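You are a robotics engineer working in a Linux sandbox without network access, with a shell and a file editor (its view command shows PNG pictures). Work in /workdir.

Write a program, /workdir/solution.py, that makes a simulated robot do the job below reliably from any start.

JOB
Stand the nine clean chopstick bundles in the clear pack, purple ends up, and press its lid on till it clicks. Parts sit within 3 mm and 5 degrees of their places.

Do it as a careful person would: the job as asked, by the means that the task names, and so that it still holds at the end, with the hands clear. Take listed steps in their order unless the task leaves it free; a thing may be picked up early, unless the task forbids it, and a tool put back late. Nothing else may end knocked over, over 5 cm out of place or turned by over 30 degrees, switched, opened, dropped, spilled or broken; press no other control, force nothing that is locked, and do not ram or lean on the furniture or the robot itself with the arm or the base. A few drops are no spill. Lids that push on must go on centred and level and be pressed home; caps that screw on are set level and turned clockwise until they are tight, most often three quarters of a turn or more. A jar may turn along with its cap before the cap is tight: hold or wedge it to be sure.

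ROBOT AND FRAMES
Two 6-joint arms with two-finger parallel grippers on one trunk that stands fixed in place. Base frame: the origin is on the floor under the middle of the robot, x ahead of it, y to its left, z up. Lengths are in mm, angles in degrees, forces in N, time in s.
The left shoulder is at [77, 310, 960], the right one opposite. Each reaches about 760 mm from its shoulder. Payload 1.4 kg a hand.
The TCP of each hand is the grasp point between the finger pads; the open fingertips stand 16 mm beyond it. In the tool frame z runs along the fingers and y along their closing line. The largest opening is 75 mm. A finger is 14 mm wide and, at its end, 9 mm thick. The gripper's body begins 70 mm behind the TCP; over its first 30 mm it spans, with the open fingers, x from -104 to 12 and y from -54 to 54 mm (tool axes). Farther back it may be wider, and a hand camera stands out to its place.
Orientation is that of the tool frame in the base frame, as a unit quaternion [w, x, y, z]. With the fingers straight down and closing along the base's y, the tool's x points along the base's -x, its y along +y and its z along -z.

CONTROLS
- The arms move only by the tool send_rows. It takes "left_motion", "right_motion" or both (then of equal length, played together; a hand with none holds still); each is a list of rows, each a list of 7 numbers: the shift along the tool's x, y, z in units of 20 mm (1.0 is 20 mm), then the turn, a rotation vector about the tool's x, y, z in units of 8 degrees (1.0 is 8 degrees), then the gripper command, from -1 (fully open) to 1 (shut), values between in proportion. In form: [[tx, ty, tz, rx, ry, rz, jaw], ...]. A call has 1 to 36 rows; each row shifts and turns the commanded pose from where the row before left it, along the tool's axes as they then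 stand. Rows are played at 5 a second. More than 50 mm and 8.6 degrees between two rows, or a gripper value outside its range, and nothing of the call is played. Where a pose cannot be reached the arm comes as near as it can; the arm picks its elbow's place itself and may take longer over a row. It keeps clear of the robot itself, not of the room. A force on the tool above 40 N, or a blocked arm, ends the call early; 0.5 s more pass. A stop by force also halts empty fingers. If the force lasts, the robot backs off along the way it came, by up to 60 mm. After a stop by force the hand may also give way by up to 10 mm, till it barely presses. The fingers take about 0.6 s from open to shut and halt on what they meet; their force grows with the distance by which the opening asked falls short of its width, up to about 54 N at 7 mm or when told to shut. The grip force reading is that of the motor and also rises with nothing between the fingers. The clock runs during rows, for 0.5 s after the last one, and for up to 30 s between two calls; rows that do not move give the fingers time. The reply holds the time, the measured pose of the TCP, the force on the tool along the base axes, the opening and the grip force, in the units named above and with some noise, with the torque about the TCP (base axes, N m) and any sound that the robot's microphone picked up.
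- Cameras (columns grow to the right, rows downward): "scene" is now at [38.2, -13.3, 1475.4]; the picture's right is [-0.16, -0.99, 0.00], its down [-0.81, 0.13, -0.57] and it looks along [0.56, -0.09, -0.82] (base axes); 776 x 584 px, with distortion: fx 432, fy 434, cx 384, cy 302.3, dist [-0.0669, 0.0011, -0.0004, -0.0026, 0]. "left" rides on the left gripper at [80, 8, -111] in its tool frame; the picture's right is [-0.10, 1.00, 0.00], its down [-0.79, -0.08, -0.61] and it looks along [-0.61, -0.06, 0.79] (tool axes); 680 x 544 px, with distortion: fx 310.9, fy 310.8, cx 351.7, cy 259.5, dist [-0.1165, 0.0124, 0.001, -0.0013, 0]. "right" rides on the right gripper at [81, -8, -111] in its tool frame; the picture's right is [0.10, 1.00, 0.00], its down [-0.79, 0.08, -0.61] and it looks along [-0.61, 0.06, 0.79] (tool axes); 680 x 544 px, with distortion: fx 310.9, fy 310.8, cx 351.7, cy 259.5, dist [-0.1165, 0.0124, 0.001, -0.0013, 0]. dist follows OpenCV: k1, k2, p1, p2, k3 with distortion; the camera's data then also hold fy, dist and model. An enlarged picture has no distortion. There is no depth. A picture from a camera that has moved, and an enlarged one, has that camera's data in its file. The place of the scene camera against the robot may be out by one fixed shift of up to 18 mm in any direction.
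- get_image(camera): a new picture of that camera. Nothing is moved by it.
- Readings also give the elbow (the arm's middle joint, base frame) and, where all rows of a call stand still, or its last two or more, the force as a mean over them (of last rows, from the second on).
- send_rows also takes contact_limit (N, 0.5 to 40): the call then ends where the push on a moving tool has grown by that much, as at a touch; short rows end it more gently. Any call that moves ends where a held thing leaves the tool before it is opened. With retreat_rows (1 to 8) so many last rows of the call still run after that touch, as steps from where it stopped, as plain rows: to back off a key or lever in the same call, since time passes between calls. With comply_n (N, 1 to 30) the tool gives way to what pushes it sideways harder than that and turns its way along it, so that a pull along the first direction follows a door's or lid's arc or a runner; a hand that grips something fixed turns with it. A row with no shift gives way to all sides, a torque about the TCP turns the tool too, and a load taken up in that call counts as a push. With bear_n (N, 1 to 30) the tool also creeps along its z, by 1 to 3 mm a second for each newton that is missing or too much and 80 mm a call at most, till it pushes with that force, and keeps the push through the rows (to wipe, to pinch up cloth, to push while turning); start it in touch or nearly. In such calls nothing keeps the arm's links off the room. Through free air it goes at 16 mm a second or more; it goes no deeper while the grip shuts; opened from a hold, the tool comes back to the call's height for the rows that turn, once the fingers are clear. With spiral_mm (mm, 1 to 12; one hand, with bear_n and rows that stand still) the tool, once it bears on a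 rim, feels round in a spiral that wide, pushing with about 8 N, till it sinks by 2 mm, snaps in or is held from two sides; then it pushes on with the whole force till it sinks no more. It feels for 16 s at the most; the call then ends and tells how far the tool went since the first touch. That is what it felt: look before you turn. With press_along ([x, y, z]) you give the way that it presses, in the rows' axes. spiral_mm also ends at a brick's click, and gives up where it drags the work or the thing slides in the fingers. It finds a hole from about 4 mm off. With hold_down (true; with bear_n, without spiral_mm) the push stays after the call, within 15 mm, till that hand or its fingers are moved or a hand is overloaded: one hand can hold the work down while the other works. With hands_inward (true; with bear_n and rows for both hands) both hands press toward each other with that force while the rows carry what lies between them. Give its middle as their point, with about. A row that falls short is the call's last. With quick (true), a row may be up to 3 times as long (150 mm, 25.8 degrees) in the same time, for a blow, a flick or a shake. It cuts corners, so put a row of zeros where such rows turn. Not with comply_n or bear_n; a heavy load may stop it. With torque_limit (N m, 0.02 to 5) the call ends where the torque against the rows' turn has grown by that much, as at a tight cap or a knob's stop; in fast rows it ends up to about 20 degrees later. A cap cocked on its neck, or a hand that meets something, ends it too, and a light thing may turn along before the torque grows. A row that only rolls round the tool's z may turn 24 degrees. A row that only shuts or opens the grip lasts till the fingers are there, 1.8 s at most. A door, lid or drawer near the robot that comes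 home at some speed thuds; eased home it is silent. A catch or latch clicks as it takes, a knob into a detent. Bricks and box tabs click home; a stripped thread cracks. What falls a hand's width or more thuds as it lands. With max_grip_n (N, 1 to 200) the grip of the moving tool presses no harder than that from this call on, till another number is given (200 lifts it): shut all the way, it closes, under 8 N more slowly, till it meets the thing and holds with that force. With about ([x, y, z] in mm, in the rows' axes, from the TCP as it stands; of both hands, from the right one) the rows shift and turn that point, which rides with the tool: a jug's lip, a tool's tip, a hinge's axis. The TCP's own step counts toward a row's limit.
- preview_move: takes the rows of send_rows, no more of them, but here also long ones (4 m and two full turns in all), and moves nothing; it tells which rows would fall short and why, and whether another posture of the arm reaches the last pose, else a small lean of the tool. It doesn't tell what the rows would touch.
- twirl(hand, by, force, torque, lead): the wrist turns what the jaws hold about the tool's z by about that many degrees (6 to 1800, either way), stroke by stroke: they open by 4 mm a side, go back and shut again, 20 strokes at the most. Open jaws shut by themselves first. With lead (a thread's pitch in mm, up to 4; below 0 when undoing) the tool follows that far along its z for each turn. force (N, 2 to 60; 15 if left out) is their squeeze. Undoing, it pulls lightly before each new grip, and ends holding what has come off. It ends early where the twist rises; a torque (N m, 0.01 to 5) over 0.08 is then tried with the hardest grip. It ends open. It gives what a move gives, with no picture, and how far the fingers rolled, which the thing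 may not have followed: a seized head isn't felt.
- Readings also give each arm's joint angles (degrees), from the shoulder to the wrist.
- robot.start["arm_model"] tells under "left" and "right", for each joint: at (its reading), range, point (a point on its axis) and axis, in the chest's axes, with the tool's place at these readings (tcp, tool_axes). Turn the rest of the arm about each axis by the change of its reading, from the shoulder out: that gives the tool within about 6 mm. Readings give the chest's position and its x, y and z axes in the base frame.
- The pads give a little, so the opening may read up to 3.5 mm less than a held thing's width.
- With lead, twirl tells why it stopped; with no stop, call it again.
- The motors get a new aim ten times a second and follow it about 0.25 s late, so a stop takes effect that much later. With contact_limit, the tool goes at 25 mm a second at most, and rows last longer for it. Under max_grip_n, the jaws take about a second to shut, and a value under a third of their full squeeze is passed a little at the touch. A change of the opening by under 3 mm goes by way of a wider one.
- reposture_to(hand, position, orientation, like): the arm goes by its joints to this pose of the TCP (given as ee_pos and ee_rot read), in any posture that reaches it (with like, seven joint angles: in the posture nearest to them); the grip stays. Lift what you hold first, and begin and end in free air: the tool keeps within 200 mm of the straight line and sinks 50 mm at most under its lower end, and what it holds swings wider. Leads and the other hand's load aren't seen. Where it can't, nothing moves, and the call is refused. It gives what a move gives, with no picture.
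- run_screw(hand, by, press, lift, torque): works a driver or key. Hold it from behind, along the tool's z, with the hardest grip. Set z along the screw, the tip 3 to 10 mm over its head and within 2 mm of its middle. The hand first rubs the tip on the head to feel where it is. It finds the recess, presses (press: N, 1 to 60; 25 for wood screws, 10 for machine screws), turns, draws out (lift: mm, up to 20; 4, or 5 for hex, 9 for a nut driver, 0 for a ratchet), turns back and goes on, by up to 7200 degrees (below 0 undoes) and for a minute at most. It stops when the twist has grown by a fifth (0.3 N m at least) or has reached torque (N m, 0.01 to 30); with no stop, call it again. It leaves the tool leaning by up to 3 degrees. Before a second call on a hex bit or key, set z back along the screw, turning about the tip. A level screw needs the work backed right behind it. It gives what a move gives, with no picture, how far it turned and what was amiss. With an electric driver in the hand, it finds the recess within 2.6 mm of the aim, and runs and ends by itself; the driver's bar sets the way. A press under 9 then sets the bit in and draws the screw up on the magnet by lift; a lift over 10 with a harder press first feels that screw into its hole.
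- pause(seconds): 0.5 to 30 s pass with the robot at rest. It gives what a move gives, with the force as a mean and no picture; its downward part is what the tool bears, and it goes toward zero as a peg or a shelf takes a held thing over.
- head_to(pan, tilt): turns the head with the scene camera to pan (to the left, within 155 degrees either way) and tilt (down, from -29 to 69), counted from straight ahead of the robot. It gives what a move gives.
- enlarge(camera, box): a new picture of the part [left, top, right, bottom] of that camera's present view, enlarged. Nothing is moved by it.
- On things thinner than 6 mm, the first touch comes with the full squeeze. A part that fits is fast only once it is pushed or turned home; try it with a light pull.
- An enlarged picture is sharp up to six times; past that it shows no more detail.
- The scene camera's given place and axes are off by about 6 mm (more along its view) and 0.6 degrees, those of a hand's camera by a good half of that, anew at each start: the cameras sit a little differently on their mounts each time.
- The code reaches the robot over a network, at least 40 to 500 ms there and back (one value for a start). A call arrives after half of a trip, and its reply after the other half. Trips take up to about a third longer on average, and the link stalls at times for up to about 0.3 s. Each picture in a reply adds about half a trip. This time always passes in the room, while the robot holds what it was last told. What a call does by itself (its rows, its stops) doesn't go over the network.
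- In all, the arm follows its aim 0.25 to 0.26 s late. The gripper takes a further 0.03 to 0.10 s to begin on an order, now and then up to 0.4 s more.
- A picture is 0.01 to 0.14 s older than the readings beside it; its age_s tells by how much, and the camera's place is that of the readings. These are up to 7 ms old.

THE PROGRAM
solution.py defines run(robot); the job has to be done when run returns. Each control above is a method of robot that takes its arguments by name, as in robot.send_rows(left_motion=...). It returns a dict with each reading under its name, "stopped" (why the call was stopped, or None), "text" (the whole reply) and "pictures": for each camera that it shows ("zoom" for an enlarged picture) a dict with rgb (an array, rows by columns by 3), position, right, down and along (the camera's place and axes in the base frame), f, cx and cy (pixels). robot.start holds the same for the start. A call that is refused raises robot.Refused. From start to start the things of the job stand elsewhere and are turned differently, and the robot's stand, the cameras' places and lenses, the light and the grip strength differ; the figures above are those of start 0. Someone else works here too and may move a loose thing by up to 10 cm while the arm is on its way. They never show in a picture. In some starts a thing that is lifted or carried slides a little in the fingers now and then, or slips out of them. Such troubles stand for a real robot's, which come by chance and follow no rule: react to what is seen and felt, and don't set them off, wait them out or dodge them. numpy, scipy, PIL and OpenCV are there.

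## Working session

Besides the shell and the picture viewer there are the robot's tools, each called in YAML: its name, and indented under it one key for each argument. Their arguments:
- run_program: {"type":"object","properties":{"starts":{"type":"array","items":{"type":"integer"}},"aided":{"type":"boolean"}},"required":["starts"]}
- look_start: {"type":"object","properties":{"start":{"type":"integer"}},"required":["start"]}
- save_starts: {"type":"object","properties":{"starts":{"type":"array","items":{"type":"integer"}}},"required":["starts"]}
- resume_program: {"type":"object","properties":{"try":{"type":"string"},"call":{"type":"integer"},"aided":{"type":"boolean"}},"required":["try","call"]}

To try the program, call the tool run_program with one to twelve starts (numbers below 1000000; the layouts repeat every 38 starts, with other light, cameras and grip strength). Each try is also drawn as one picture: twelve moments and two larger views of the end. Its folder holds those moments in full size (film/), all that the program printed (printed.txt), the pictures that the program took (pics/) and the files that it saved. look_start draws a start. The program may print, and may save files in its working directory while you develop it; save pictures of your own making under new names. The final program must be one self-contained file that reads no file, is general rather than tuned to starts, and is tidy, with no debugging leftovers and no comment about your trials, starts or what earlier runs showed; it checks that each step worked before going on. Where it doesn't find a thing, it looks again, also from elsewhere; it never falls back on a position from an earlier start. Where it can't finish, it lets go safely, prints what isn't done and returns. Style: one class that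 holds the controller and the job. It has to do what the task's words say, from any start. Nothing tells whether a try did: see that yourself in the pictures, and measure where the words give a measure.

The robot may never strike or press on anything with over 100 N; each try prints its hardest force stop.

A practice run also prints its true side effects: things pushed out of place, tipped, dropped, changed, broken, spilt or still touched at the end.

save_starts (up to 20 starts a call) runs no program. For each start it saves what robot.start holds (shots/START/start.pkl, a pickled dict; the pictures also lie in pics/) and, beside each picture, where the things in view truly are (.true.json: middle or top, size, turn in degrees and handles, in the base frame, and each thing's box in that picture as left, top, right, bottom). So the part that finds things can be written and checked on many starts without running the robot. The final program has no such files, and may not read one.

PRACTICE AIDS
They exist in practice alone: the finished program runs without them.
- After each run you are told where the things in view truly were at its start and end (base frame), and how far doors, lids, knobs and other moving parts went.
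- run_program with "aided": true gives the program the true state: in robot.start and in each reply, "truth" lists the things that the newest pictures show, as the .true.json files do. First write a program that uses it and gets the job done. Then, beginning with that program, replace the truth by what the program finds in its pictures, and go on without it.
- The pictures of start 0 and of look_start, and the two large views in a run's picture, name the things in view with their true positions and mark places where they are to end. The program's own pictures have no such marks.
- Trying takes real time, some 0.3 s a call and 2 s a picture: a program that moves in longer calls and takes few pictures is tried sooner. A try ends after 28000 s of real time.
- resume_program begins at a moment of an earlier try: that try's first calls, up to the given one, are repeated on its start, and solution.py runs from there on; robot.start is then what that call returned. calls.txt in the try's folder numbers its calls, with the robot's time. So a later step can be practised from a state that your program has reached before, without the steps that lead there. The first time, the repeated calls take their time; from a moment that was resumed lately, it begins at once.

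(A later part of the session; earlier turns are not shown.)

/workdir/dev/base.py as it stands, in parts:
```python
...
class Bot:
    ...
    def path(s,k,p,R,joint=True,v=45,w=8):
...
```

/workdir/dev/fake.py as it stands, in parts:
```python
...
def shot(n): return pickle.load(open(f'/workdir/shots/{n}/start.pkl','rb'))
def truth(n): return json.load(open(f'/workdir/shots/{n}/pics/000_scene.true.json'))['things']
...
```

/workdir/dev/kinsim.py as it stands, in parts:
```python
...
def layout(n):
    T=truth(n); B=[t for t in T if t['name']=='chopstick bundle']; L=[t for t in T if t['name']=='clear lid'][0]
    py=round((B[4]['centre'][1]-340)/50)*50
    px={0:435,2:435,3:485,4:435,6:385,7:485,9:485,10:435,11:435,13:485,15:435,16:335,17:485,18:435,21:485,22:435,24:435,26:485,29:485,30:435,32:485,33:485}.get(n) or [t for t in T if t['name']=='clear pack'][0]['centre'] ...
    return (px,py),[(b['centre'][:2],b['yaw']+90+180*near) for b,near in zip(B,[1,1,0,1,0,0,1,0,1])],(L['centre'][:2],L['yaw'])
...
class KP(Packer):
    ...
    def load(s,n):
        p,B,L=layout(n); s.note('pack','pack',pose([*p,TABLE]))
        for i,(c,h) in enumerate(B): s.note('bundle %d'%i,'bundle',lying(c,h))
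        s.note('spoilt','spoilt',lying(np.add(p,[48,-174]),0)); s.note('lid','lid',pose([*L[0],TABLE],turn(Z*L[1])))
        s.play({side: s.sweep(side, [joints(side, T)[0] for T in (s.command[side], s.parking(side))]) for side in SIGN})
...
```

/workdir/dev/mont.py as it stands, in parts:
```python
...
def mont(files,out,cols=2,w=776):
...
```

```bash
cd /workdir; cat src/d_move.py src/e_survey.py
```

```text
    # ------------------------------------------------------------------ moving

    def aim(self, side, goal):
        """The reading at which the tool truly is at the goal."""
        read = goal
        for _ in range(3):
            read = goal @ inv(self.hand(side, read)) @ read
        return read

    def play(self, paths, **options):
        """Sends each hand's command through its poses. Gives why it was stopped, if it was."""
        count = max(map(len, paths.values()))
        before = {side: self.read[side] for side in paths}
        for first in range(0, count, 36):
            motions = {}
            for side, path in paths.items():
                rows = motions[side + '_motion'] = []
                for T in (path + path[-1:] * count)[first:min(first + 36, count)]:
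                    rows.append([*map(float, gap(self.command[side], T) / ([20] * 3 + [8] * 3)), self.jaw[side]])
                    self.command[side] = T
            self.take(self.robot.send_rows(**motions, **options))
            trouble = self.reply['stopped'] or ('out of reach' in self.reply['text'] and 'out of reach')
            if trouble:
                self.command.update({side: self.read[side] for side in paths})
                break
        for side in paths:
            moved = norm(gap(before[side], self.read[side]) / ([200] * 3 + [40] * 3))
            self.fade(side + ' play', PLAY, np.exp(-moved - 0.05))
        return trouble

    def straight(self, side, goal, step=25, **options):
        """Moves the tool along a straight line, keeping the offset by which the command has to lead it."""
        start = self.command[side]
        change = gap(start, self.aim(side, goal) @ inv(self.read[side]) @ start)
        count = int(max(norm(change[:3]) / step, norm(change[3:]) / min(step / 3, 7))) + 1
        return self.play({side: [start @ nudge(change * (i + 1) / count) for i in range(count)]}, **options)

    def miss(self, side, goal, point=(0, 0, 0)):
        """How far a point that rides with the tool is from its place at the goal."""
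        return carry(goal, point) - carry(self.hand(side), point)

    def settle(self, side, goal, within=1.5, tries=3):
        for _ in range(tries):
            error = gap(self.hand(side), goal)
            if norm(error[:3]) < within and norm(error[3:]) < within:
                return
            self.straight(side, goal)

    def room(self, side, without=(), opening=None):
        """A function that tells how far this arm and its load keep from all else, with the tool at a pose."""
        load = self.held_by(side)
        points = hand_solids(pose(), self.opening[side] if opening is None else opening)
        for name in load:
            points += thing_solids(self.things[name]['kind'], self.held(name))
        points, others = cloud(points), self.solids(without=[side, *load, *without])

        def room(T):
            body = np.vstack([carry(T, points), cloud(arm_solids(side, T)[1:])])
            return min(clearance(body, others), body[:, 2].min() - TABLE + 12)
        return room

    @staticmethod
    def sweep(side, stations):
        """Tool poses, one row apart, while the joints turn evenly from each set of angles to the next."""
        path = []
        for a, b in zip(stations, stations[1:]):
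            shares = np.linspace(0, 1, 13)
            poses = [links(side, a + (b - a) * share)[0] for share in shares]
            steps = np.array([gap(A, B) for A, B in zip(poses, poses[1:])])
            rows = np.cumsum([0, *np.maximum(norm(steps[:, :3], axis=1) / 40, norm(steps[:, 3:], axis=1) / 7) + 1e-6])
            marks = np.linspace(0, rows[-1], int(rows[-1]) + 2)[1:]
            path += [links(side, a + (b - a) * share)[0] for share in np.interp(marks, rows, shares)]
        return path

    def travel(self, side, goal):
        """Takes the arm to a pose through free air, by a way round where the direct one is not clear."""
        room, start = self.room(side), self.hand(side)
        first, (last, margin) = joints(side, start)[0], joints(side, goal)
        if margin < 0:
            raise Trouble('the %s arm does not reach' % side)
        wanted = min(30, room(start) - 4, room(goal) - 4)
        for attempt in range(400):
            stops = [first + (last - first) * share + self.random.normal(size=6) * min(5 + attempt / 4, 30)
                     for share in ([], [self.random.random()], [0.2, 0.8])[bool(attempt) * (1 + attempt % 2)]]
            if (all(joints(side, links(side, q)[0])[1] > 5 and abs(q[4]) < 85 for q in stops)
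                    and all(room(T) > wanted for T in self.sweep(side, [first, *stops, last]))):
                break
        else:
            raise Trouble('the %s arm finds no free way' % side)
        ends = [joints(side, T)[0] for T in (self.command[side], self.aim(side, goal))]
        trouble = self.play({side: self.sweep(side, [ends[0], *stops, ends[1]])})
        if trouble:
            raise Trouble('the %s arm was stopped: %s' % (side, trouble))

    def grip(self, side, opening, **options):
        """Sets the fingers' opening; 0 shuts them on what is between them."""
        self.jaw[side] = float(1 - opening / 37.5)
        self.play({side: [self.command[side]] * 3}, **options)

    @staticmethod
    def parking(side):
        return pose([250, 480 * SIGN[side], 1030], pointing(35 * SIGN[side], 70))

    # ------------------------------------------------------------------ finding the things

    def survey(self):
        """Finds the pack and the bundles with the scene camera, and learns how that camera sits."""
        self.play({side: self.sweep(side, [joints(side, T)[0] for T in (self.command[side], self.parking(side))])
                   for side in SIGN})
        self.take(self.robot.head_to(pan=-5, tilt=58))
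        self.whole = self.picture('scene')
        score, place, heading = self.scan(self.whole, pack_pattern, (-6, 0, 6), (450, 0), (500, 800))[0]
        self.note('pack', 'pack', pose([*place, TABLE], turn(Z * heading)), (30, 30, 0.3, 0.1, 0.1, 4))
        self.find_bundles()

    def bundles(self):
        return [name for name, thing in self.things.items() if thing['kind'] == 'bundle']

    def find_bundles(self):
        pack = self.where('pack')
        views = [self.picture('scene', carry(pack, [[-110, y - 190, 0], [230, y + 190, 0]])) for y in (-290, 0, 290)]
        matches = self.scan(self.whole, bundle_pattern, range(-90, 90, 3), pack[:2, 3] + [80, 0], (620, 1200))
        for number, (score, place, heading) in enumerate(matches[:14]):
            T = lying(place, heading)
            ends = [np.nanmean(sample(self.whole['purple'], project(self.whole, self.eye(self.whole), carry(
                T, [[10, y, z * end] for y in (-7, 7) for z in range(85, 116, 5)])))) for end in (1, -1)]
            self.debug.append((round(float(score), 2), np.round(ends, 2)))
            if abs(ends[0] - ends[1]) > 0.1 and max(ends) > 0.15:
                self.note('bundle %d' % number, 'bundle', lying(place, heading + 180 * (ends[1] > ends[0])),
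                          (30, 30, 0.3, 0.2, 0.2, 3))
        self.shares = self.measure(views, ['pack'] + self.bundles(), (8, 5, 3, 2, 2))
        self.views = views
```

```bash
cd /workdir; cat src/f_pick.py src/g_fill.py; cat dev/mk.sh dev/dbg.py dev/fake.py dev/kinsim.py dev/exp_b.py dev/calls.py
```

```text
    # ------------------------------------------------------------------ picking up and handing over

    def resting(self):
        return [name for name, thing in self.things.items() if not thing['hand'] and thing['kind'] in ('pack', 'bundle')]

    def vantages(self, side, target, headings, dips, distances):
        """Reachable, free tool poses from which the hand's camera sees the target ahead of its fingers."""
        room = self.room(side)
        for distance, heading, dip in itertools.product(distances, headings, dips):
            eye = target - pointing(heading, dip)[:, 2] * distance
            T = pose(eye, pointing(heading, dip + 14)) @ pose(-self.lens[side][:3, 3])
            if joints(side, T)[1] > 6 and room(T) > 35:
                yield T

    def calibrate(self, side):
        """Learns how far off an arm reads, from its camera's views of the things on the table."""
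        target = carry(self.where('pack'), [30, 150 * SIGN[side], 30])
        for headings, dips in (((-15, -30), (65, 55, 45)), ((-70, -55), (50, 40))):
            for T in itertools.islice(self.vantages(side, target, np.multiply(headings, SIGN[side]), dips, (340, 300)), 1):
                self.travel(side, T)
                self.shares = self.measure([self.picture(side)], self.resting(), (8, 5, 3, 2), rough=True)

    def attach(self, name, side, grip):
        """Records that a hand has shut on a thing at about this grip; the pads have centred it."""
        slip = gap(pose(), inv(self.hand(side)) @ self.where(name) @ grip) * [1, 0, 1, 0, 1, 0]
        self.things[name].update(hand=side, pose=nudge(slip) @ inv(grip))
        self.restart(name, [2, 0.5, 2, 0.4, 2, 0.4])

    def bundle_grip(self, name):
        """The hand, and its pose in the bundle's frame, that takes a lying bundle most easily."""
        T, choices = self.where(name), []
        for side, way, along, tilt, lean in itertools.product(
                SIGN, (1, -1), range(-80, 21, 20), (0, 10, 20, 28), (0, 7, -7, 14, -14)):
            grip = pose([8, 0, along], turn(Z * lean) @ np.c_[way * Z, way * Y, -X] @ turn(Y * -tilt))
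            margin = min(joints(side, pose(Z * up) @ T @ grip)[1] for up in (0, 60))
            if margin > 6 and along <= (-20 if side == self.filler else 20):
                cost = abs(along + 30 * (side == self.filler)) / 8 + tilt / 5 + abs(lean) + 200 / margin - SIGN[side] * T[1, 3] / 50
                choices.append((cost, side, grip))
        rooms = {side: self.room(side, [name, OTHER[side]] + [n for n in self.bundles() if n != name], 38)
                 for side in SIGN}
        for cost, side, grip in sorted(choices, key=lambda choice: choice[0]):
            if min(rooms[side](pose(Z * up) @ T @ grip) for up in (0, 40, 80)) > 10:
                return side, grip
        raise Trouble('no hand reaches the bundle')

    def pick(self, name):
        side, grip = self.bundle_grip(name)
        self.jaw[side] = 0.0
        self.travel(side, pose(Z * 60) @ self.where(name) @ grip)
        self.doubt(name, [2, 2, 0, 0, 0, 1])
        self.shares = self.measure([self.picture(side)], self.resting())
        goal = self.where(name) @ grip
        self.straight(side, pose(Z * 30) @ goal, 10)
        self.settle(side, pose(Z * 28) @ goal)
        self.straight(side, goal, 8)
        self.settle(side, goal, 3, 1)
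        self.debug.append(gap(goal, self.hand(side)))
        self.grip(side, 0)
        self.attach(name, side, grip)
        self.straight(side, pose(Z * 60) @ goal)
        return side

    def meeting(self, giver, held, grip):
        """A pose high over the table at which one hand can take a bundle from the other."""
        pack = self.where('pack')[:3, 3]

        def ease(step):
            T = nudge(step)
            tools = {giver: T @ inv(held), OTHER[giver]: T @ grip}
            margins = [joints(side, tool @ pose(Z * back))[1] for side, tool in tools.items() for back in (0, -55)]
            points = np.vstack([carry(T, [Z * 120, Z * -120])]
                               + [carry(tool, [[-100, 0, -85], [85, 0, -111], [-44, 0, -170]]) for tool in tools.values()])
            return min(*margins, 25, (points[:, 2].min() - 1030) / 2, (step[0] - pack[0] + 110) / 3) - abs(step[1]) / 50

        places = self.random.uniform([360, -60, 1080], [480, 60, 1220], (2500, 3))
        turns = Rotation.random(2500, random_state=self.random).as_rotvec(degrees=True)
        results = []
        for step in sorted(np.c_[places, turns], key=ease)[-4:]:
            best = ease(step)
            for change in self.random.normal(size=(200, 6)) * [8, 8, 8, 4, 4, 4]:
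                value = ease(step + change)
                if value > best:
                    best, step = value, step + change
            results.append((best, step))
        best, step = max(results, key=lambda result: result[0])
        self.debug.append(('meet', round(best), step.round()))
        return nudge(step)

    def find_in_hand(self, name, views):
        """Measures how a held thing sits in the fingers."""
        self.doubt(name, [2, 0, 2, 0, 2, 0])
        self.shares = self.measure(views, [name], (8, 5, 3, 2))

    def hand_over(self, name):
        """Passes a bundle to the other hand. The hand that fills the pack takes it by its purple end."""
        giver = self.things[name]['hand']
        taker = OTHER[giver]
        held = self.held(name)
        face = np.sign(held[2, 0]) * -1
        if taker == self.filler:
            grip = pose(Z * 102, np.c_[-Z, Y * face, X * face] @ turn(Y * self.tilt))
        else:
            way = -np.sign(held[0, 2])
            grip = pose(Z * 40, np.c_[Z * way, -Y * way * face, X * face])
        self.travel(giver, self.meeting(giver, held, grip) @ inv(held))
        self.jaw[taker] = -0.6
        self.travel(taker, self.where(name) @ grip @ pose(Z * -55))
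        self.find_in_hand(name, [self.picture(taker), self.picture('scene', carry(self.where(name), [[0, 0, 100]]))])
        goal = self.where(name) @ grip
        self.straight(taker, goal, 12)
        self.settle(taker, goal)
        self.debug.append(gap(goal, self.hand(taker)))
        self.grip(taker, 0)
        self.grip(giver, 55)
        self.attach(name, taker, grip)
        self.straight(giver, self.hand(giver) @ pose(Z * -55))
        self.travel(giver, self.parking(giver))

    # ------------------------------------------------------------------ filling the pack

    def choose_filler(self):
        """Chooses the hand that best reaches over the pack from its side, and how far its fingers dip."""
        def margin(choice):
            side, tilt = choice
            places = itertools.product((-PITCH, PITCH), (-PITCH * SIGN[side], 95 * SIGN[side]), (265, 390))
            return min(joints(side, self.where('pack') @ pose(place, pointing(-90 * SIGN[side], tilt)))[1]
                       for place in places) + tilt

        self.filler, self.tilt = max(itertools.product(SIGN, (2, 5, 8)), key=margin)

    def stand(self, name, cell):
        """Stands the bundle that the filling hand holds in a cell."""
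        side, pack = self.filler, self.where('pack')
        facing = -90 * np.sign(self.held(name)[2, 0]) * SIGN[side]

        def tool(place, height):
            return self.where('pack') @ pose([*place, height + HALF_LENGTH], turn(Z * facing)) @ inv(self.held(name))

        def foot():
            return carry(self.held(name), Z * -HALF_LENGTH)

        def shift(place, height):
            goal = tool(place, height)
            self.straight(side, pose(self.miss(side, goal, foot())) @ self.hand(side), 6)
            self.debug.append(-self.miss(side, goal, foot()))

        beside = cell[0] - 6, 92 * SIGN[side]
        self.travel(side, tool(beside, PACK_RIM + 22))
        self.settle(side, tool(beside, PACK_RIM + 22), 1, 1)
        zoom = self.picture('scene', np.vstack([carry(self.where(name), [Z * -130, Z * 20]), carry(pack, [[-50, -50, 120], [-50, 50, 120]])]))
        before = self.where(name)
        self.find_in_hand(name, [self.picture(side), zoom])
        self.debug.append(('seen', gap(before, self.where(name)), self.shares))
        self.straight(side, tool((cell[0] - 5, cell[1] + 5 * SIGN[side]), PACK_RIM + 18), 12)
        self.settle(side, tool((cell[0] - 2, cell[1] + 2 * SIGN[side]), PACK_RIM + 14), 0.7, 1)
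        for height in (PACK_RIM + 9, PACK_RIM + 4, PACK_RIM - 3, DIVIDER_TOP + 9, DIVIDER_TOP + 3):
            shift(cell, height)
        self.picture('scene', carry(pack, [[-50, -50, 120], [50, 50, 160]]))
        for height in (DIVIDER_TOP - 4, DIVIDER_TOP - 12):
            shift(cell, height)
        if self.debug[-1][2] > 4:
            self.picture('scene', carry(pack, [[-50, -50, 120], [50, 50, 160]]))
            raise Trouble('stuck')
        self.straight(side, tool(cell, 44), 8)
        self.debug.append(('deep', -self.miss(side, tool(cell, 44), foot())))
        self.grip(side, 45)
        self.things[name].update(hand=None, anchor=pack @ pose([*cell, PACK_FLOOR + HALF_LENGTH]), pose=pose(axes=turn(Z * facing)), kind='standing')
        self.restart(name, [1] * 6)
        self.straight(side, pose(Z * 40) @ self.hand(side) @ pose(Z * -30))
        self.travel(side, self.parking(side))

#!/bin/bash
# usage: mk.sh [exp]  -> builds dev/sol.py and solution.py
cd /workdir; cat src/[a-z]_*.py > dev/sol.py
if [ -n "$1" ]; then cat dev/sol.py dev/dbg.py dev/$1.py > solution.py; else cp dev/sol.py solution.py; fi
python3 -m py_compile solution.py


import pickle, time
np.set_printoptions(precision=1, suppress=True, linewidth=200)
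class Tap:
    """records every call"""
    def __init__(s, robot): s.robot=robot; s.start=robot.start; s.Refused=robot.Refused; s.n=0; s.log=[]; s.truth=robot.start.get('truth')
    def __getattr__(s, name):
        def call(**k):
            r=getattr(s.robot,name)(**k); s.n+=1; s.log.append((name,k,r))
            if r.get('truth'): s.truth=r['truth']
            return r
        return call
    def save(s): pickle.dump((s.start,s.log),open('log.pkl','wb'))
class Dbg(Packer):
    debug=[]
    def picture(self,camera,around=None):
        v=super().picture(camera,around); v['rgb']=np.asarray(list(self.robot.log[-1][2]['pictures'].values())[0]['rgb']); return v
    def overlay(self,view,names,file=None,k=2):
        im=cv2.resize(view['rgb'][...,::-1].copy(),None,fx=k,fy=k,interpolation=cv2.INTER_CUBIC)
        for s in self.sightings([view],names):
            for p in project(view,s['eye'],s['points']):
                cv2.circle(im,tuple(np.int32((p*k+(k-1)/2)*16).tolist()),22,(0,0,255) if s['is_line'] else (0,170,0),-1,cv2.LINE_AA,4)
        if file: cv2.imwrite(file,im)
        return im
import pickle,json,numpy as np,cv2,time
np.set_printoptions(precision=2,suppress=True,linewidth=200)
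class Fake:
    def __init__(s,start): s.start=start; s.queue=[]
    def get_image(s,camera,**k): return s.queue.pop(0) if s.queue else s.start
    enlarge=get_image
def shot(n): return pickle.load(open(f'/workdir/shots/{n}/start.pkl','rb'))
def truth(n): return json.load(open(f'/workdir/shots/{n}/pics/000_scene.true.json'))['things']
class Replay:
    """feeds the logged replies of a run, in order"""
    class Refused(Exception): pass
    def __init__(s,run):
        import glob
        s.start,s.log=pickle.load(open(glob.glob(f'/workdir/runs/{run}*/log.pkl')[0] if not run.endswith('/') else f'/workdir/runs/{run}log.pkl','rb')); s.i=0
    def __getattr__(s,name):
        def call(**k):
            while s.log[s.i][0]!=name: s.i+=1
            s.i+=1; return s.log[s.i-1][2]
        return call
from fake import *
from sol import *
def layout(n):
    T=truth(n); B=[t for t in T if t['name']=='chopstick bundle']; L=[t for t in T if t['name']=='clear lid'][0]
    py=round((B[4]['centre'][1]-340)/50)*50
    px={0:435,2:435,3:485,4:435,6:385,7:485,9:485,10:435,11:435,13:485,15:435,16:335,17:485,18:435,21:485,22:435,24:435,26:485,29:485,30:435,32:485,33:485}.get(n) or [t for t in T if t['name']=='clear pack'][0]['centre'][0]
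    return (px,py),[(b['centre'][:2],b['yaw']+90+180*near) for b,near in zip(B,[1,1,0,1,0,0,1,0,1])],(L['centre'][:2],L['yaw'])
class Kin:
    class Refused(Exception): pass
    def __init__(s,n):
        s.start=shot(n); s.T={k:pose(s.start[k+'_ee_pos'],Rotation.from_quat(np.roll(s.start[k+'_ee_rot'],-1)).as_matrix()) for k in SIGN}; s.w={k:75 for k in SIGN}; s.rows=0; s.calls=0; s.low=99; s.thing=25
    def reply(s):
        r={'stopped':None,'text':''}
        for k in SIGN: r[k+'_ee_pos']=s.T[k][:3,3]; r[k+'_ee_rot']=np.roll(Rotation.from_matrix(s.T[k][:3,:3]).as_quat(),1); r[k+'_gripper_width']=s.w[k]; r[k+'_wrist_force']=[0,0,0]
        return r
    def head_to(s,**k): return s.reply()
    def send_rows(s,**a):
        s.calls+=1
        for k in SIGN:
            for row in a.get(k+'_motion',[]):
                v=np.array(row[:6])*([20]*3+[8]*3); assert norm(v[:3])<50 and norm(v[3:])<8.6,v
                s.T[k]=s.T[k]@nudge(v); s.w[k]=max((1-row[6])*37.5,s.thing); s.rows+=1; s.low=min(s.low,joints(k,s.T[k])[1])
        return s.reply()
class KP(Packer):
    debug=[]
    def picture(s,*a,**k): return None
    def measure(s,views,names,*a,**k): return {n:1. for n in names}
    def hand(s,side,read=None): return s.read[side] if read is None else read
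    def load(s,n):
        p,B,L=layout(n); s.note('pack','pack',pose([*p,TABLE]))
        for i,(c,h) in enumerate(B): s.note('bundle %d'%i,'bundle',lying(c,h))
        s.note('spoilt','spoilt',lying(np.add(p,[48,-174]),0)); s.note('lid','lid',pose([*L[0],TABLE],turn(Z*L[1])))
        s.play({side: s.sweep(side, [joints(side, T)[0] for T in (s.command[side], s.parking(side))]) for side in SIGN})
if __name__=='__main__':
    import sys
    for n in map(int,sys.argv[1:]):
        R=Kin(n); P=KP(R); P.load(n); P.choose_filler(); s=SIGN[P.filler]; t=time.time(); P.debug.clear(); hands=''
        try:
            for side in SIGN: P.calibrate(side); P.travel(side,P.parking(side))
            for name,cell in zip(sorted(P.bundles(),key=lambda b:-abs(P.where(b)[1,3]-P.where('pack')[1,3])),itertools.product((31,0,-31),(-31*s,0,31*s))):
                hands+=P.pick(name)[0]; P.hand_over(name)
                if P.things[name]['hand']!=P.filler: P.hand_over(name)
                P.stand(name,cell)
        except Trouble as e: print('TROUBLE',name,e)
        print(n,layout(n)[0],P.filler,P.tilt,hands,'low',round(R.low),'rows',R.rows,R.calls,'%.0fs'%(time.time()-t),[d[1] for d in P.debug if isinstance(d,tuple) and d[0]=='meet'])
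def run(robot):
    t=Tap(robot); P=Dbg(t)
    try:
        P.survey(); P.choose_filler(); print(P.filler,P.tilt)
        for side in SIGN:
            P.calibrate(side); P.travel(side,P.parking(side))
        pack=P.where('pack'); s=SIGN[P.filler]
        names=[min(P.bundles(),key=lambda n:abs(P.where(n)[1,3]-pack[1,3]-y)) for y in(-115,-230,115)]
        for name,cell in zip(names,[(31,-31*s),(31,0),(31,31*s)]):
            P.debug.clear()
            try:
                P.pick(name)
                P.hand_over(name)
                if P.things[name]['hand']!=P.filler: P.hand_over(name)
                P.stand(name,cell)
            finally: print(*P.debug,sep='')
    except Trouble as e: print('TROUBLE',e)
    finally: t.save()
from fake import *
from sol import *
import sys
st,log=pickle.load(open(f'../runs/{sys.argv[1]}/log.pkl','rb'))
a,b=int(sys.argv[2]),int(sys.argv[3]) if len(sys.argv)>3 else None
for i,(n,k,r) in list(enumerate(log,1))[a:b]:
    if n in('get_image','enlarge'): print(i,n,k); continue
    sides=[s for s in SIGN if s+'_motion' in k] or list(SIGN); o=[]
    for s in sides:
        T=pose(r[s+'_ee_pos'],Rotation.from_quat(np.roll(r[s+'_ee_rot'],-1)).as_matrix())
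        o+=[s[0],len(k.get(s+'_motion',[])),np.round(T[:3,3],1).tolist(),'q',joints(s,T)[0].round().astype(int).tolist(),'w',r[s+'_gripper_width'],'F',r[s+'_wrist_force']]
    x={a:b for a,b in k.items() if 'motion' not in a}
    ex=[l for l in r['text'].split('\n') if not l.startswith(('left_','right_','chest','head','time','left joints','right joints'))]
    print(i,'%.0fs'%r['time'],*o,x or '',*ex)
```

View /workdir/start0/pics/000_scene.png

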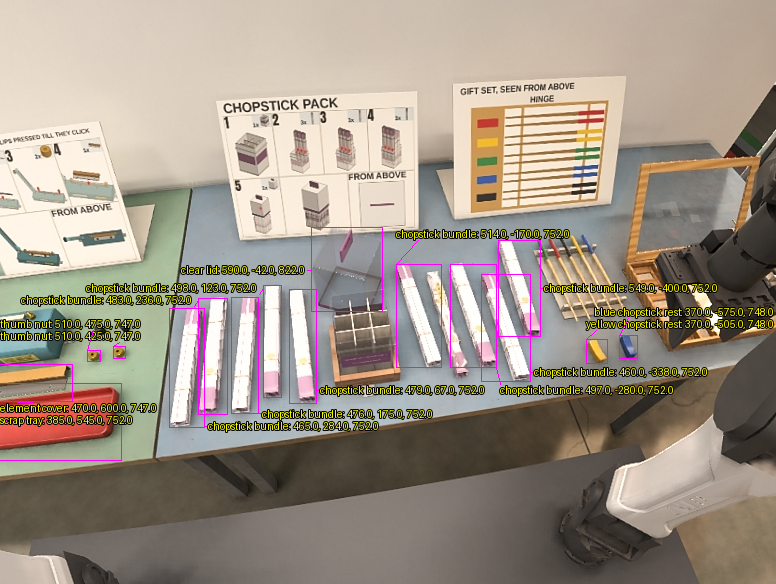

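```bash
cd /workdir; ls runs runs/011_start0 runs/011_start0/pics runs/011_start0/film; cat runs/011_start0/printed.txt; cat shots/0/pics/000_scene.true.json | python3 -c "
import json,sys
d=json.load(sys.stdin)
for k,v in d.items():
    if k!='things': print(k,v)
for t in d['things']: print(t)"; cat dev/r3.py dev/mont.py
```

```text
runs:
003_start0
004_start0
005_start0
005_start10
005_start14
005_start2
006_start0
006_start2
007_start1
007_start21
007_start26
007_start27
007_start33
007_start37
007_start4
007_start9
008_start26
009_start0
010_start0
011_start0
012_start27

runs/011_start0:
calls.txt
film
film.png
log.pkl
pics
printed.txt
solution.py

runs/011_start0/film:
00_0s.png
01_23s.png
02_41s.png
03_56s.png
04_74s.png
05_91s.png
06_110s.png
07_131s.png
08_155s.png
09_173s.png
10_207s.png
11_237s.png

runs/011_start0/pics:
000_left.json
000_left.png
000_right.json
000_right.png
000_scene.json
000_scene.png
003_scene.json
003_scene.png
004_zoom.json
004_zoom.png
005_zoom.json
005_zoom.png
006_zoom.json
006_zoom.png
009_left.json
009_left.png
011_left.json
011_left.png
015_right.json
015_right.png
018_right.json
018_right.png
022_right.json
022_right.png
036_left.json
036_left.png
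037_zoom.json
037_zoom.png
051_zoom.json
051_zoom.png
052_left.json
052_left.png
062_zoom.json
062_zoom.png
072_right.json
072_right.png
087_left.json
087_left.png
088_zoom.json
088_zoom.png
099_zoom.json
099_zoom.png
100_left.json
100_left.png
109_zoom.json
109_zoom.png
119_left.json
119_left.png
132_right.json
132_right.png
133_zoom.json
133_zoom.png
144_left.json
144_left.png
145_zoom.json
145_zoom.png
158_zoom.json
158_zoom.png
159_left.json
159_left.png
168_zoom.json
168_zoom.png
171_zoom.json
171_zoom.png
left 8
[ 0.1 -0.4  0.2  0.  -0.   0.1]('meet', 13, array([ 424.,    1., 1182.,  -45.,   30.,  -73.]))[ 0.6  0.5  0.7 -0.2 -0.1 -0.1]('seen', array([-1.1,  2.8, -0.8,  0.4,  0.1,  0.3]), {'bundle 1': np.float64(0.9090909090909091)})[ 3.9 -3.4  7.3][ -3.3   0.9 -13.3][ 1.9 -1.3  5.1][-1.3  0.7 -2.1][ 0.8 -0.4  3.4][ 2.8 -1.6  1.3][ 2.3 -1.5 -2.4]('deep', array([ 3.3,  0.3, 11.6]))
[ 1.1 -0.1  1.2  0.2  0.  -0.1]('meet', 25, array([ 414.,    0., 1252.,   62.,  -84.,  -56.]))[-0.1  0.1  0.9 -0.   0.1 -0.1]('seen', array([-1.9,  0.9, -1.3,  0.1,  1.2,  0.2]), {'bundle 4': np.float64(0.34375)})[ 4.5 -1.4  4.6][-1.1 -0.4 -9. ][-1.  -0.3 -2.1][ 1.9 -1.9  6.1][-1.3  0.3 -2.2][0.5 0.  3.1][0.8 0.  1.6]('deep', array([ 2.1, -1.3,  1.6]))
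[14.2  8.9 -5.1 -1.9  3.8  1.3]('meet', 25, array([ 423.,   -6., 1193.,  -43.,  -52.,   67.]))[ 0.5  0.4  0.4 -0.1 -0.   0. ]('meet', 25, array([ 403.,   16., 1151.,  -37.,  -48.,   73.]))[-1.3  1.9  0.1 -0.3 -0.1  0.4]('seen', array([ 0.4,  0.1, -1.1,  0.1,  0.4, -0. ]), {'bundle 3': np.float64(0.42424242424242425)})[0.1 0.5 1.5][ 3.8 -1.5  5. ][-2.   0.7 -9. ][-1.7  0.8 -2.3][-1.4  0.6  3.9][ 3.5 -1.9  7.9][ 1.9 -5.9 15.1]
TROUBLE stuck
time_s 0.0
{'name': 'chopstick bundle', 'centre': [479.0, 67.0, 752.0], 'size': [26.0, 25.0, 240.0], 'yaw': -88.0, 'tilt': 90, 'foot_top_z': [740.0, 765.0], 'box': [289, 289, 316, 403]}
{'name': 'chopstick bundle', 'centre': [498.0, 123.0, 752.0], 'size': [26.0, 25.0, 240.0], 'yaw': -91.0, 'tilt': 90, 'foot_top_z': [740.0, 765.0], 'box': [263, 285, 281, 397]}
{'name': 'chopstick bundle', 'centre': [476.0, 175.0, 752.0], 'size': [26.0, 25.0, 240.0], 'yaw': -93.0, 'tilt': 90, 'foot_top_z': [740.0, 765.0], 'box': [231, 297, 258, 413]}
{'name': 'chopstick bundle', 'centre': [483.0, 236.0, 752.0], 'size': [26.0, 25.0, 240.0], 'yaw': -91.0, 'tilt': 90, 'foot_top_z': [740.0, 765.0], 'box': [198, 298, 227, 414]}
{'name': 'chopstick bundle', 'centre': [465.0, 284.0, 752.0], 'size': [26.0, 25.0, 240.0], 'yaw': -91.0, 'tilt': 90, 'foot_top_z': [740.0, 765.0], 'box': [169, 308, 204, 427]}
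{'name': 'chopstick bundle', 'centre': [514.0, -170.0, 752.0], 'size': [26.0, 25.0, 240.0], 'yaw': -86.0, 'tilt': 90, 'foot_top_z': [740.0, 765.0], 'box': [396, 264, 441, 367]}
{'name': 'chopstick bundle', 'centre': [497.0, -280.0, 752.0], 'size': [26.0, 25.0, 240.0], 'yaw': -89.0, 'tilt': 90, 'foot_top_z': [740.0, 765.0], 'box': [450, 264, 496, 367]}
{'name': 'chopstick bundle', 'centre': [460.0, -338.0, 752.0], 'size': [26.0, 25.0, 240.0], 'yaw': -91.0, 'tilt': 90, 'foot_top_z': [740.0, 765.0], 'box': [481, 274, 530, 381]}
{'name': 'chopstick bundle', 'centre': [549.0, -400.0, 752.0], 'size': [26.0, 25.0, 240.0], 'yaw': -94.0, 'tilt': 90, 'foot_top_z': [740.0, 765.0], 'box': [498, 240, 540, 336]}
{'name': 'clear lid', 'centre': [590.0, -42.0, 822.0], 'size': [104.0, 104.0, 165.0], 'yaw': -27.0, 'tilt': 0, 'foot_top_z': [740.0, 905.0], 'box': [311, 227, 382, 311]}
{'name': 'yellow chopstick rest', 'centre': [370.0, -505.0, 748.0], 'size': [44.0, 16.0, 17.0], 'yaw': 5.0, 'tilt': 0, 'foot_top_z': [740.0, 757.0], 'box': [586, 339, 607, 363]}
{'name': 'scrap tray', 'centre': [385.0, 545.0, 752.0], 'size': [270.0, 90.0, 25.0], 'yaw': -90.0, 'tilt': 0, 'foot_top_z': [740.0, 765.0], 'box': [-41, 383, 121, 460]}
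{'name': 'blue chopstick rest', 'centre': [370.0, -575.0, 748.0], 'size': [44.0, 16.0, 17.0], 'yaw': -6.0, 'tilt': 0, 'foot_top_z': [740.0, 757.0], 'box': [619, 335, 637, 358]}
{'name': 'thumb nut', 'centre': [510.0, 425.0, 747.0], 'size': [19.0, 19.0, 15.0], 'yaw': -90.0, 'tilt': 0, 'foot_top_z': [740.0, 755.0], 'box': [113, 346, 125, 358]}
{'name': 'thumb nut', 'centre': [510.0, 475.0, 747.0], 'size': [19.0, 19.0, 15.0], 'yaw': -90.0, 'tilt': 0, 'foot_top_z': [740.0, 755.0], 'box': [87, 350, 100, 361]}
{'name': 'element cover', 'centre': [470.0, 600.0, 747.0], 'size': [156.0, 46.0, 15.0], 'yaw': -90.0, 'tilt': 0, 'foot_top_z': [740.0, 755.0], 'box': [-8, 364, 72, 401]}
import sys; sys.path.insert(0,'..')
from fake import *
import solution as S, os, io, contextlib
from solution import *
from mont import mont
os.chdir('/tmp')
R=Replay(sys.argv[1]+'/'); S.Tap.save=lambda s:0
p0=S.Dbg.play; out=[]; ims=[]
lo,hi=int(sys.argv[2]),int(sys.argv[3])
def play(s,paths,**k):
    c0=dict(s.command); r=p0(s,paths,**k)
    if lo<=s.robot.n<=hi:
        for side in paths:
            qc=joints(side,s.command[side])[0]; qr=joints(side,s.read[side])[0]
            out.append('%d %s n%d cmd step %s  read-cmd %s  dq cmd %s  q-qc %s F %s'%(s.robot.n,side[0],len(paths[side]),s.command[side][:3,3]-c0[side][:3,3],s.read[side][:3,3]-s.command[side][:3,3],qc-joints(side,c0[side])[0],qr-qc,s.reply[side+'_wrist_force']))
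    return r
m0=S.Dbg.measure
def measure(s,views,names,*a,**k):
    r=m0(s,views,names,*a,**k)
    if len(names)==1: ims.append([s.overlay(v,names) for v in views])
    return r
S.Dbg.play=play; S.Dbg.measure=measure
with contextlib.redirect_stdout(io.StringIO()): S.run(R)
print('\n'.join(out))
mont([i for k in sys.argv[4].split(',') for i in ims[int(k)]],'/workdir/pics/m.png',4,480)
import sys,cv2,numpy as np
def mont(files,out,cols=2,w=776):
    ims=[]
    for f in files:
        im=cv2.imread(f) if isinstance(f,str) else f
        h=int(w*0.76); s=min(w/im.shape[1],h/im.shape[0])
        im=cv2.resize(im,None,fx=s,fy=s,interpolation=cv2.INTER_AREA if s<1 else cv2.INTER_CUBIC)
        c=np.zeros((h,w,3),np.uint8); c[:im.shape[0],:im.shape[1]]=im[:h,:w]
        if isinstance(f,str): cv2.putText(c,'/'.join(f.split('/')[-3::2])[-30:],(4,16),0,0.5,(0,255,255),1)
        ims.append(c)
    while len(ims)%cols: ims.append(np.zeros_like(ims[0]))
    cv2.imwrite(out,np.vstack([np.hstack(ims[i:i+cols]) for i in range(0,len(ims),cols)]))
if __name__=='__main__':
    mont(sys.argv[3:],'/workdir/pics/m.png',int(sys.argv[1]),int(sys.argv[2]))
```

```bash
cd /workdir/dev; P=../runs/011_start0/pics; python3 mont.py 3 620 $P/022_right.png $P/072_right.png $P/119_left.png $P/036_left.png $P/087_left.png $P/088_zoom.png; python3 calls.py 011_start0 68 90 | cut -c1-260
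```

```text
69 get_image {'camera': 'left'}
70 enlarge {'camera': 'scene', 'box': [273, 133, 403, 230]}
71 126s l 5 [320.3, -6.1, 1222.4] q [-36, -16, 136, -53, -48, 76] w 60.1 F [-0.3, 0.7, -0.7] 
72 127s l 1 [322.9, -7.1, 1225.9] q [-36, -16, 135, -53, -47, 76] w 60.1 F [-0.2, 1.1, -0.7] 
73 128s l 3 [321.9, -5.4, 1234.7] q [-36, -16, 135, -54, -46, 77] w 25.1 F [-0.2, 1.8, -0.3] 
74 130s r 3 [422.3, -11.1, 1243.6] q [19, 17, 59, 41, 54, 58] w 54.6 F [-0.6, -0.3, -0.9] 
75 131s r 3 [411.9, -61.0, 1253.7] q [12, 15, 58, 51, 60, 52] w 54.6 F [-0.8, 0.3, -0.5] 
76 135s r 15 [254.0, -481.1, 1032.0] q [-42, -6, 98, 72, 1, -9] w 54.6 F [0.1, -0.6, -0.2] 
77 139s l 15 [463.7, 35.1, 1124.1] q [-15, 19, 80, 23, -72, 29] w 25.1 F [-0.4, -0.5, 0.3] 
78 139s l 1 [462.4, 40.2, 1123.2] q [-14, 19, 80, 25, -73, 30] w 25.1 F [-0.9, -0.5, 0.0] 
79 enlarge {'camera': 'scene', 'box': [288, 216, 437, 328]}
80 get_image {'camera': 'left'}
81 142s l 8 [462.2, -42.2, 1123.8] q [-24, 23, 79, 6, -65, 14] w 25.1 F [-1.9, 1.2, 0.1] 
82 143s l 1 [467.9, -47.9, 1116.9] q [-25, 24, 78, 5, -65, 14] w 25.1 F [0.0, -0.2, 0.0] 
83 144s l 1 [470.7, -51.0, 1116.6] q [-25, 25, 78, 4, -64, 14] w 25.1 F [-0.4, -0.2, 0.2] 
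84 145s l 2 [468.4, -50.9, 1098.0] q [-25, 25, 82, 1, -64, 14] w 25.1 F [1.5, -0.2, -0.1] 
85 146s l 1 [468.5, -50.8, 1097.9] q [-25, 25, 82, 1, -64, 14] w 25.1 F [-0.2, -0.2, 0.0] 
86 147s l 1 [469.0, -51.4, 1099.1] q [-25, 25, 82, 0, -64, 14] w 25.1 F [1.0, -0.1, 0.1] 
87 148s l 3 [467.7, -50.2, 1084.8] q [-25, 25, 85, -2, -64, 14] w 25.1 F [0.7, -1.0, 0.6] 
88 enlarge {'camera': 'scene', 'box': [317, 246, 446, 343]}
89 149s l 1 [468.1, -50.0, 1083.1] q [-25, 25, 86, -3, -64, 14] w 25.1 F [0.3, 0.0, -0.2] 
90 150s l 2 [467.5, -49.5, 1073.6] q [-25, 25, 88, -6, -64, 14] w 25.1 F [0.1, 0.3, 0.1] 
```

View /workdir/pics/m.png

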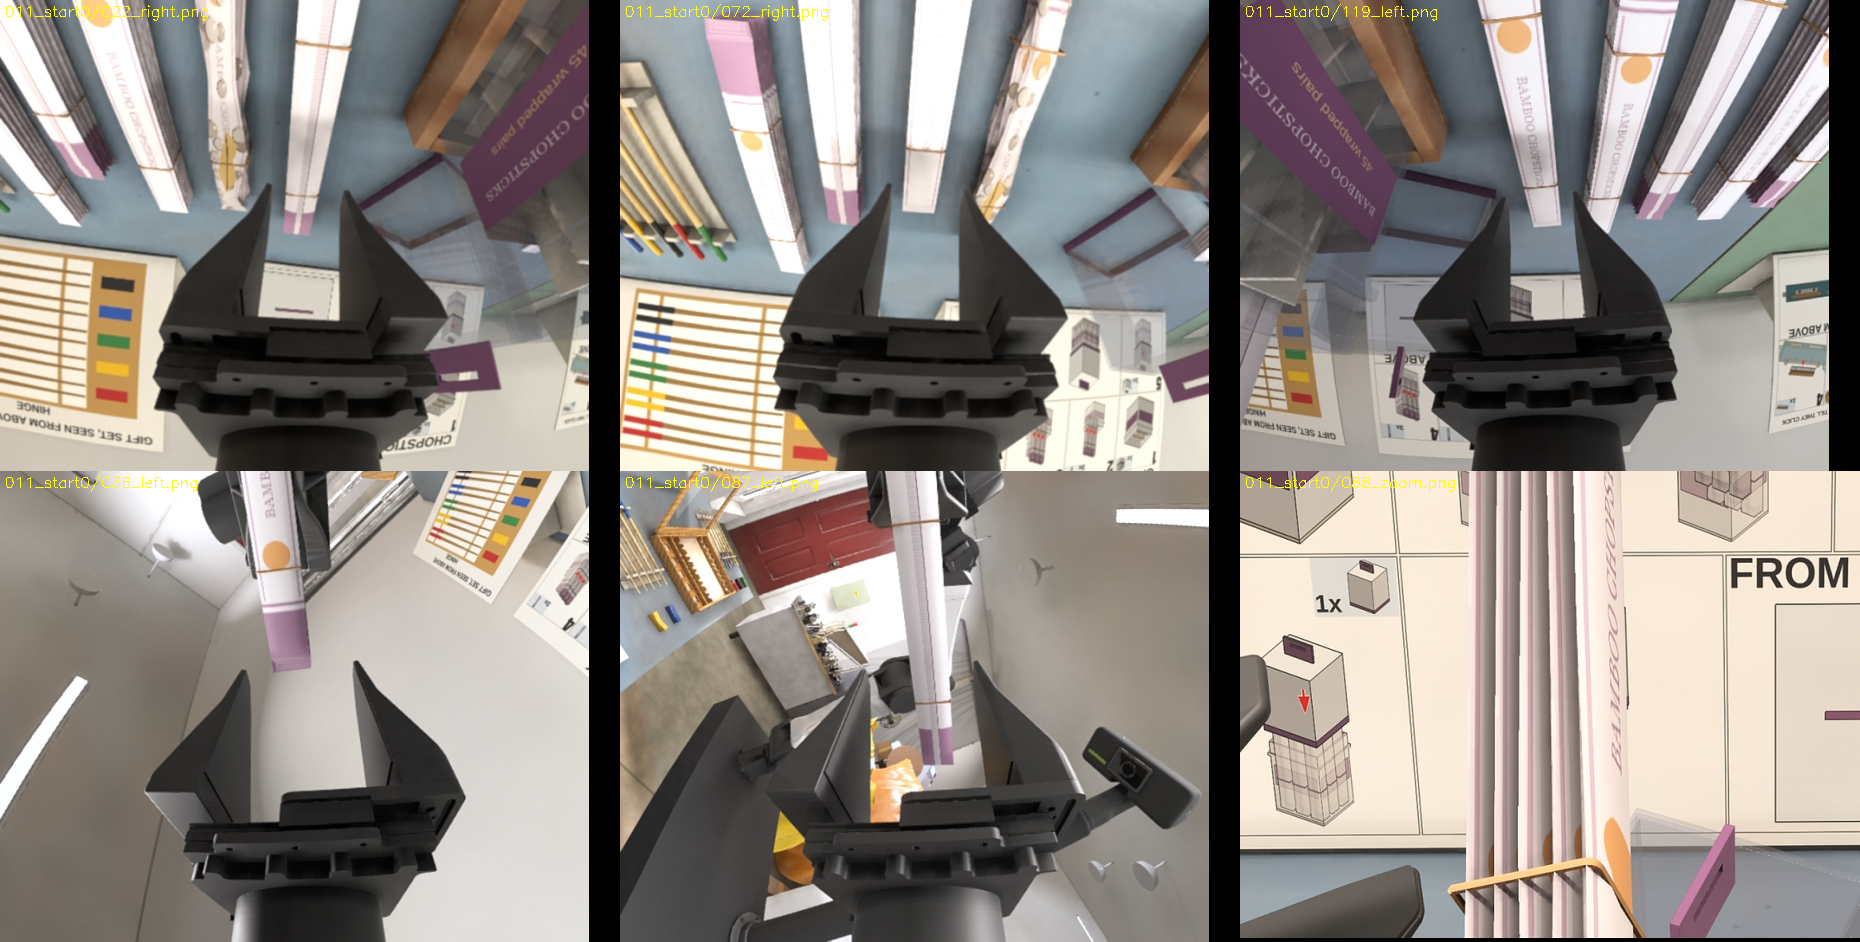

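```bash
cd /workdir/dev; cat > l1.py <<'E'
from fake import *
from mont import mont
ims=[]
for n in (1,2,3,4,6,7,9,13,16,21,26,33):
    L=[t for t in truth(n) if t['name']=='clear lid'][0]; b=L['box']; im=shot(n)['pictures']['scene']['rgb'][...,::-1]
    cx,cy=(b[0]+b[2])//2,(b[1]+b[3])//2+15
    c=cv2.resize(np.ascontiguousarray(im[cy-65:cy+65,cx-85:cx+85]),None,fx=3,fy=3,interpolation=cv2.INTER_CUBIC); cv2.putText(c,str(n)+' '+str(L['centre'][:2])+' '+str(L['yaw']),(5,20),0,0.6,(0,0,255),2); ims.append(c)
mont(ims,'/workdir/pics/m.png',4,460)
E
python3 l1.py; python3 - <<'E'
import sys; sys.path.insert(0,'/workdir/dev')
from kinsim import *
for n in range(38):
    p,B,L=layout(n); print(n,p,np.subtract(L[0],p),L[1],'| maxx',max(b[0][0] for b in B),end=' ;; ' if n%2==0 else '\n')
E
```

```text
0 (435, -50) [155.   8.] -27.0 | maxx 549.0 ;; 1 (385.0, -150) [190. -20.] 98.0 | maxx 514.0
2 (435, 0) [158.  11.] 86.0 | maxx 546.0 ;; 3 (485, 0) [171.   8.] -98.0 | maxx 566.0
4 (435, 50) [231.   9.] 16.0 | maxx 576.0 ;; 5 (435.0, -100) [223. -24.] 83.0 | maxx 518.0
6 (385, 50) [216. -11.] -58.0 | maxx 547.0 ;; 7 (485, 50) [158. -27.] 178.0 | maxx 583.0
8 (335.0, -100) [171.  19.] -101.0 | maxx 445.0 ;; 9 (485, 50) [218.   2.] 4.0 | maxx 598.0
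10 (435, -50) [150.  10.] 26.0 | maxx 592.0 ;; 11 (435, -50) [201.  -8.] 164.0 | maxx 509.0
12 (385.0, -150) [234.  11.] -98.0 | maxx 520.0 ;; 13 (485, -100) [166.  12.] -89.0 | maxx 585.0
14 (435.0, -150) [196.  -6.] -66.0 | maxx 519.0 ;; 15 (435, -100) [180.  -9.] 19.0 | maxx 507.0
16 (335, -50) [171.   2.] -89.0 | maxx 462.0 ;; 17 (485, 0) [185.   7.] 133.0 | maxx 563.0
18 (435, -100) [164.  16.] 163.0 | maxx 531.0 ;; 19 (385.0, -50) [176.   6.] 118.0 | maxx 477.0
20 (435.0, -100) [259. -12.] 90.0 | maxx 584.0 ;; 21 (485, -100) [201.   3.] -33.0 | maxx 659.0
22 (435, -50) [248.   1.] -151.0 | maxx 508.0 ;; 23 (385.0, 50) [168.  24.] -1.0 | maxx 491.0
24 (435, -100) [217.   8.] -56.0 | maxx 553.0 ;; 25 (435.0, -150) [189. -10.] -106.0 | maxx 527.0
26 (485, -100) [171. -10.] -152.0 | maxx 593.0 ;; 27 (335.0, -50) [136.  -1.] -87.0 | maxx 409.0
28 (385.0, -150) [136.  15.] -168.0 | maxx 548.0 ;; 29 (485, -100) [203.  -4.] -104.0 | maxx 586.0
30 (435, -100) [213.   9.] -178.0 | maxx 516.0 ;; 31 (435.0, 0) [178. -10.] 125.0 | maxx 505.0
32 (485, 50) [177.   9.] -97.0 | maxx 592.0 ;; 33 (485, -150) [164.  10.] -110.0 | maxx 615.0
34 (385.0, -100) [165. -18.] 96.0 | maxx 499.0 ;; 35 (385.0, 0) [221.  14.] -100.0 | maxx 510.0
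36 (435.0, -100) [230.   1.] 15.0 | maxx 539.0 ;; 37 (385.0, 50) [238.  -2.] 14.0 | maxx 507.0
```

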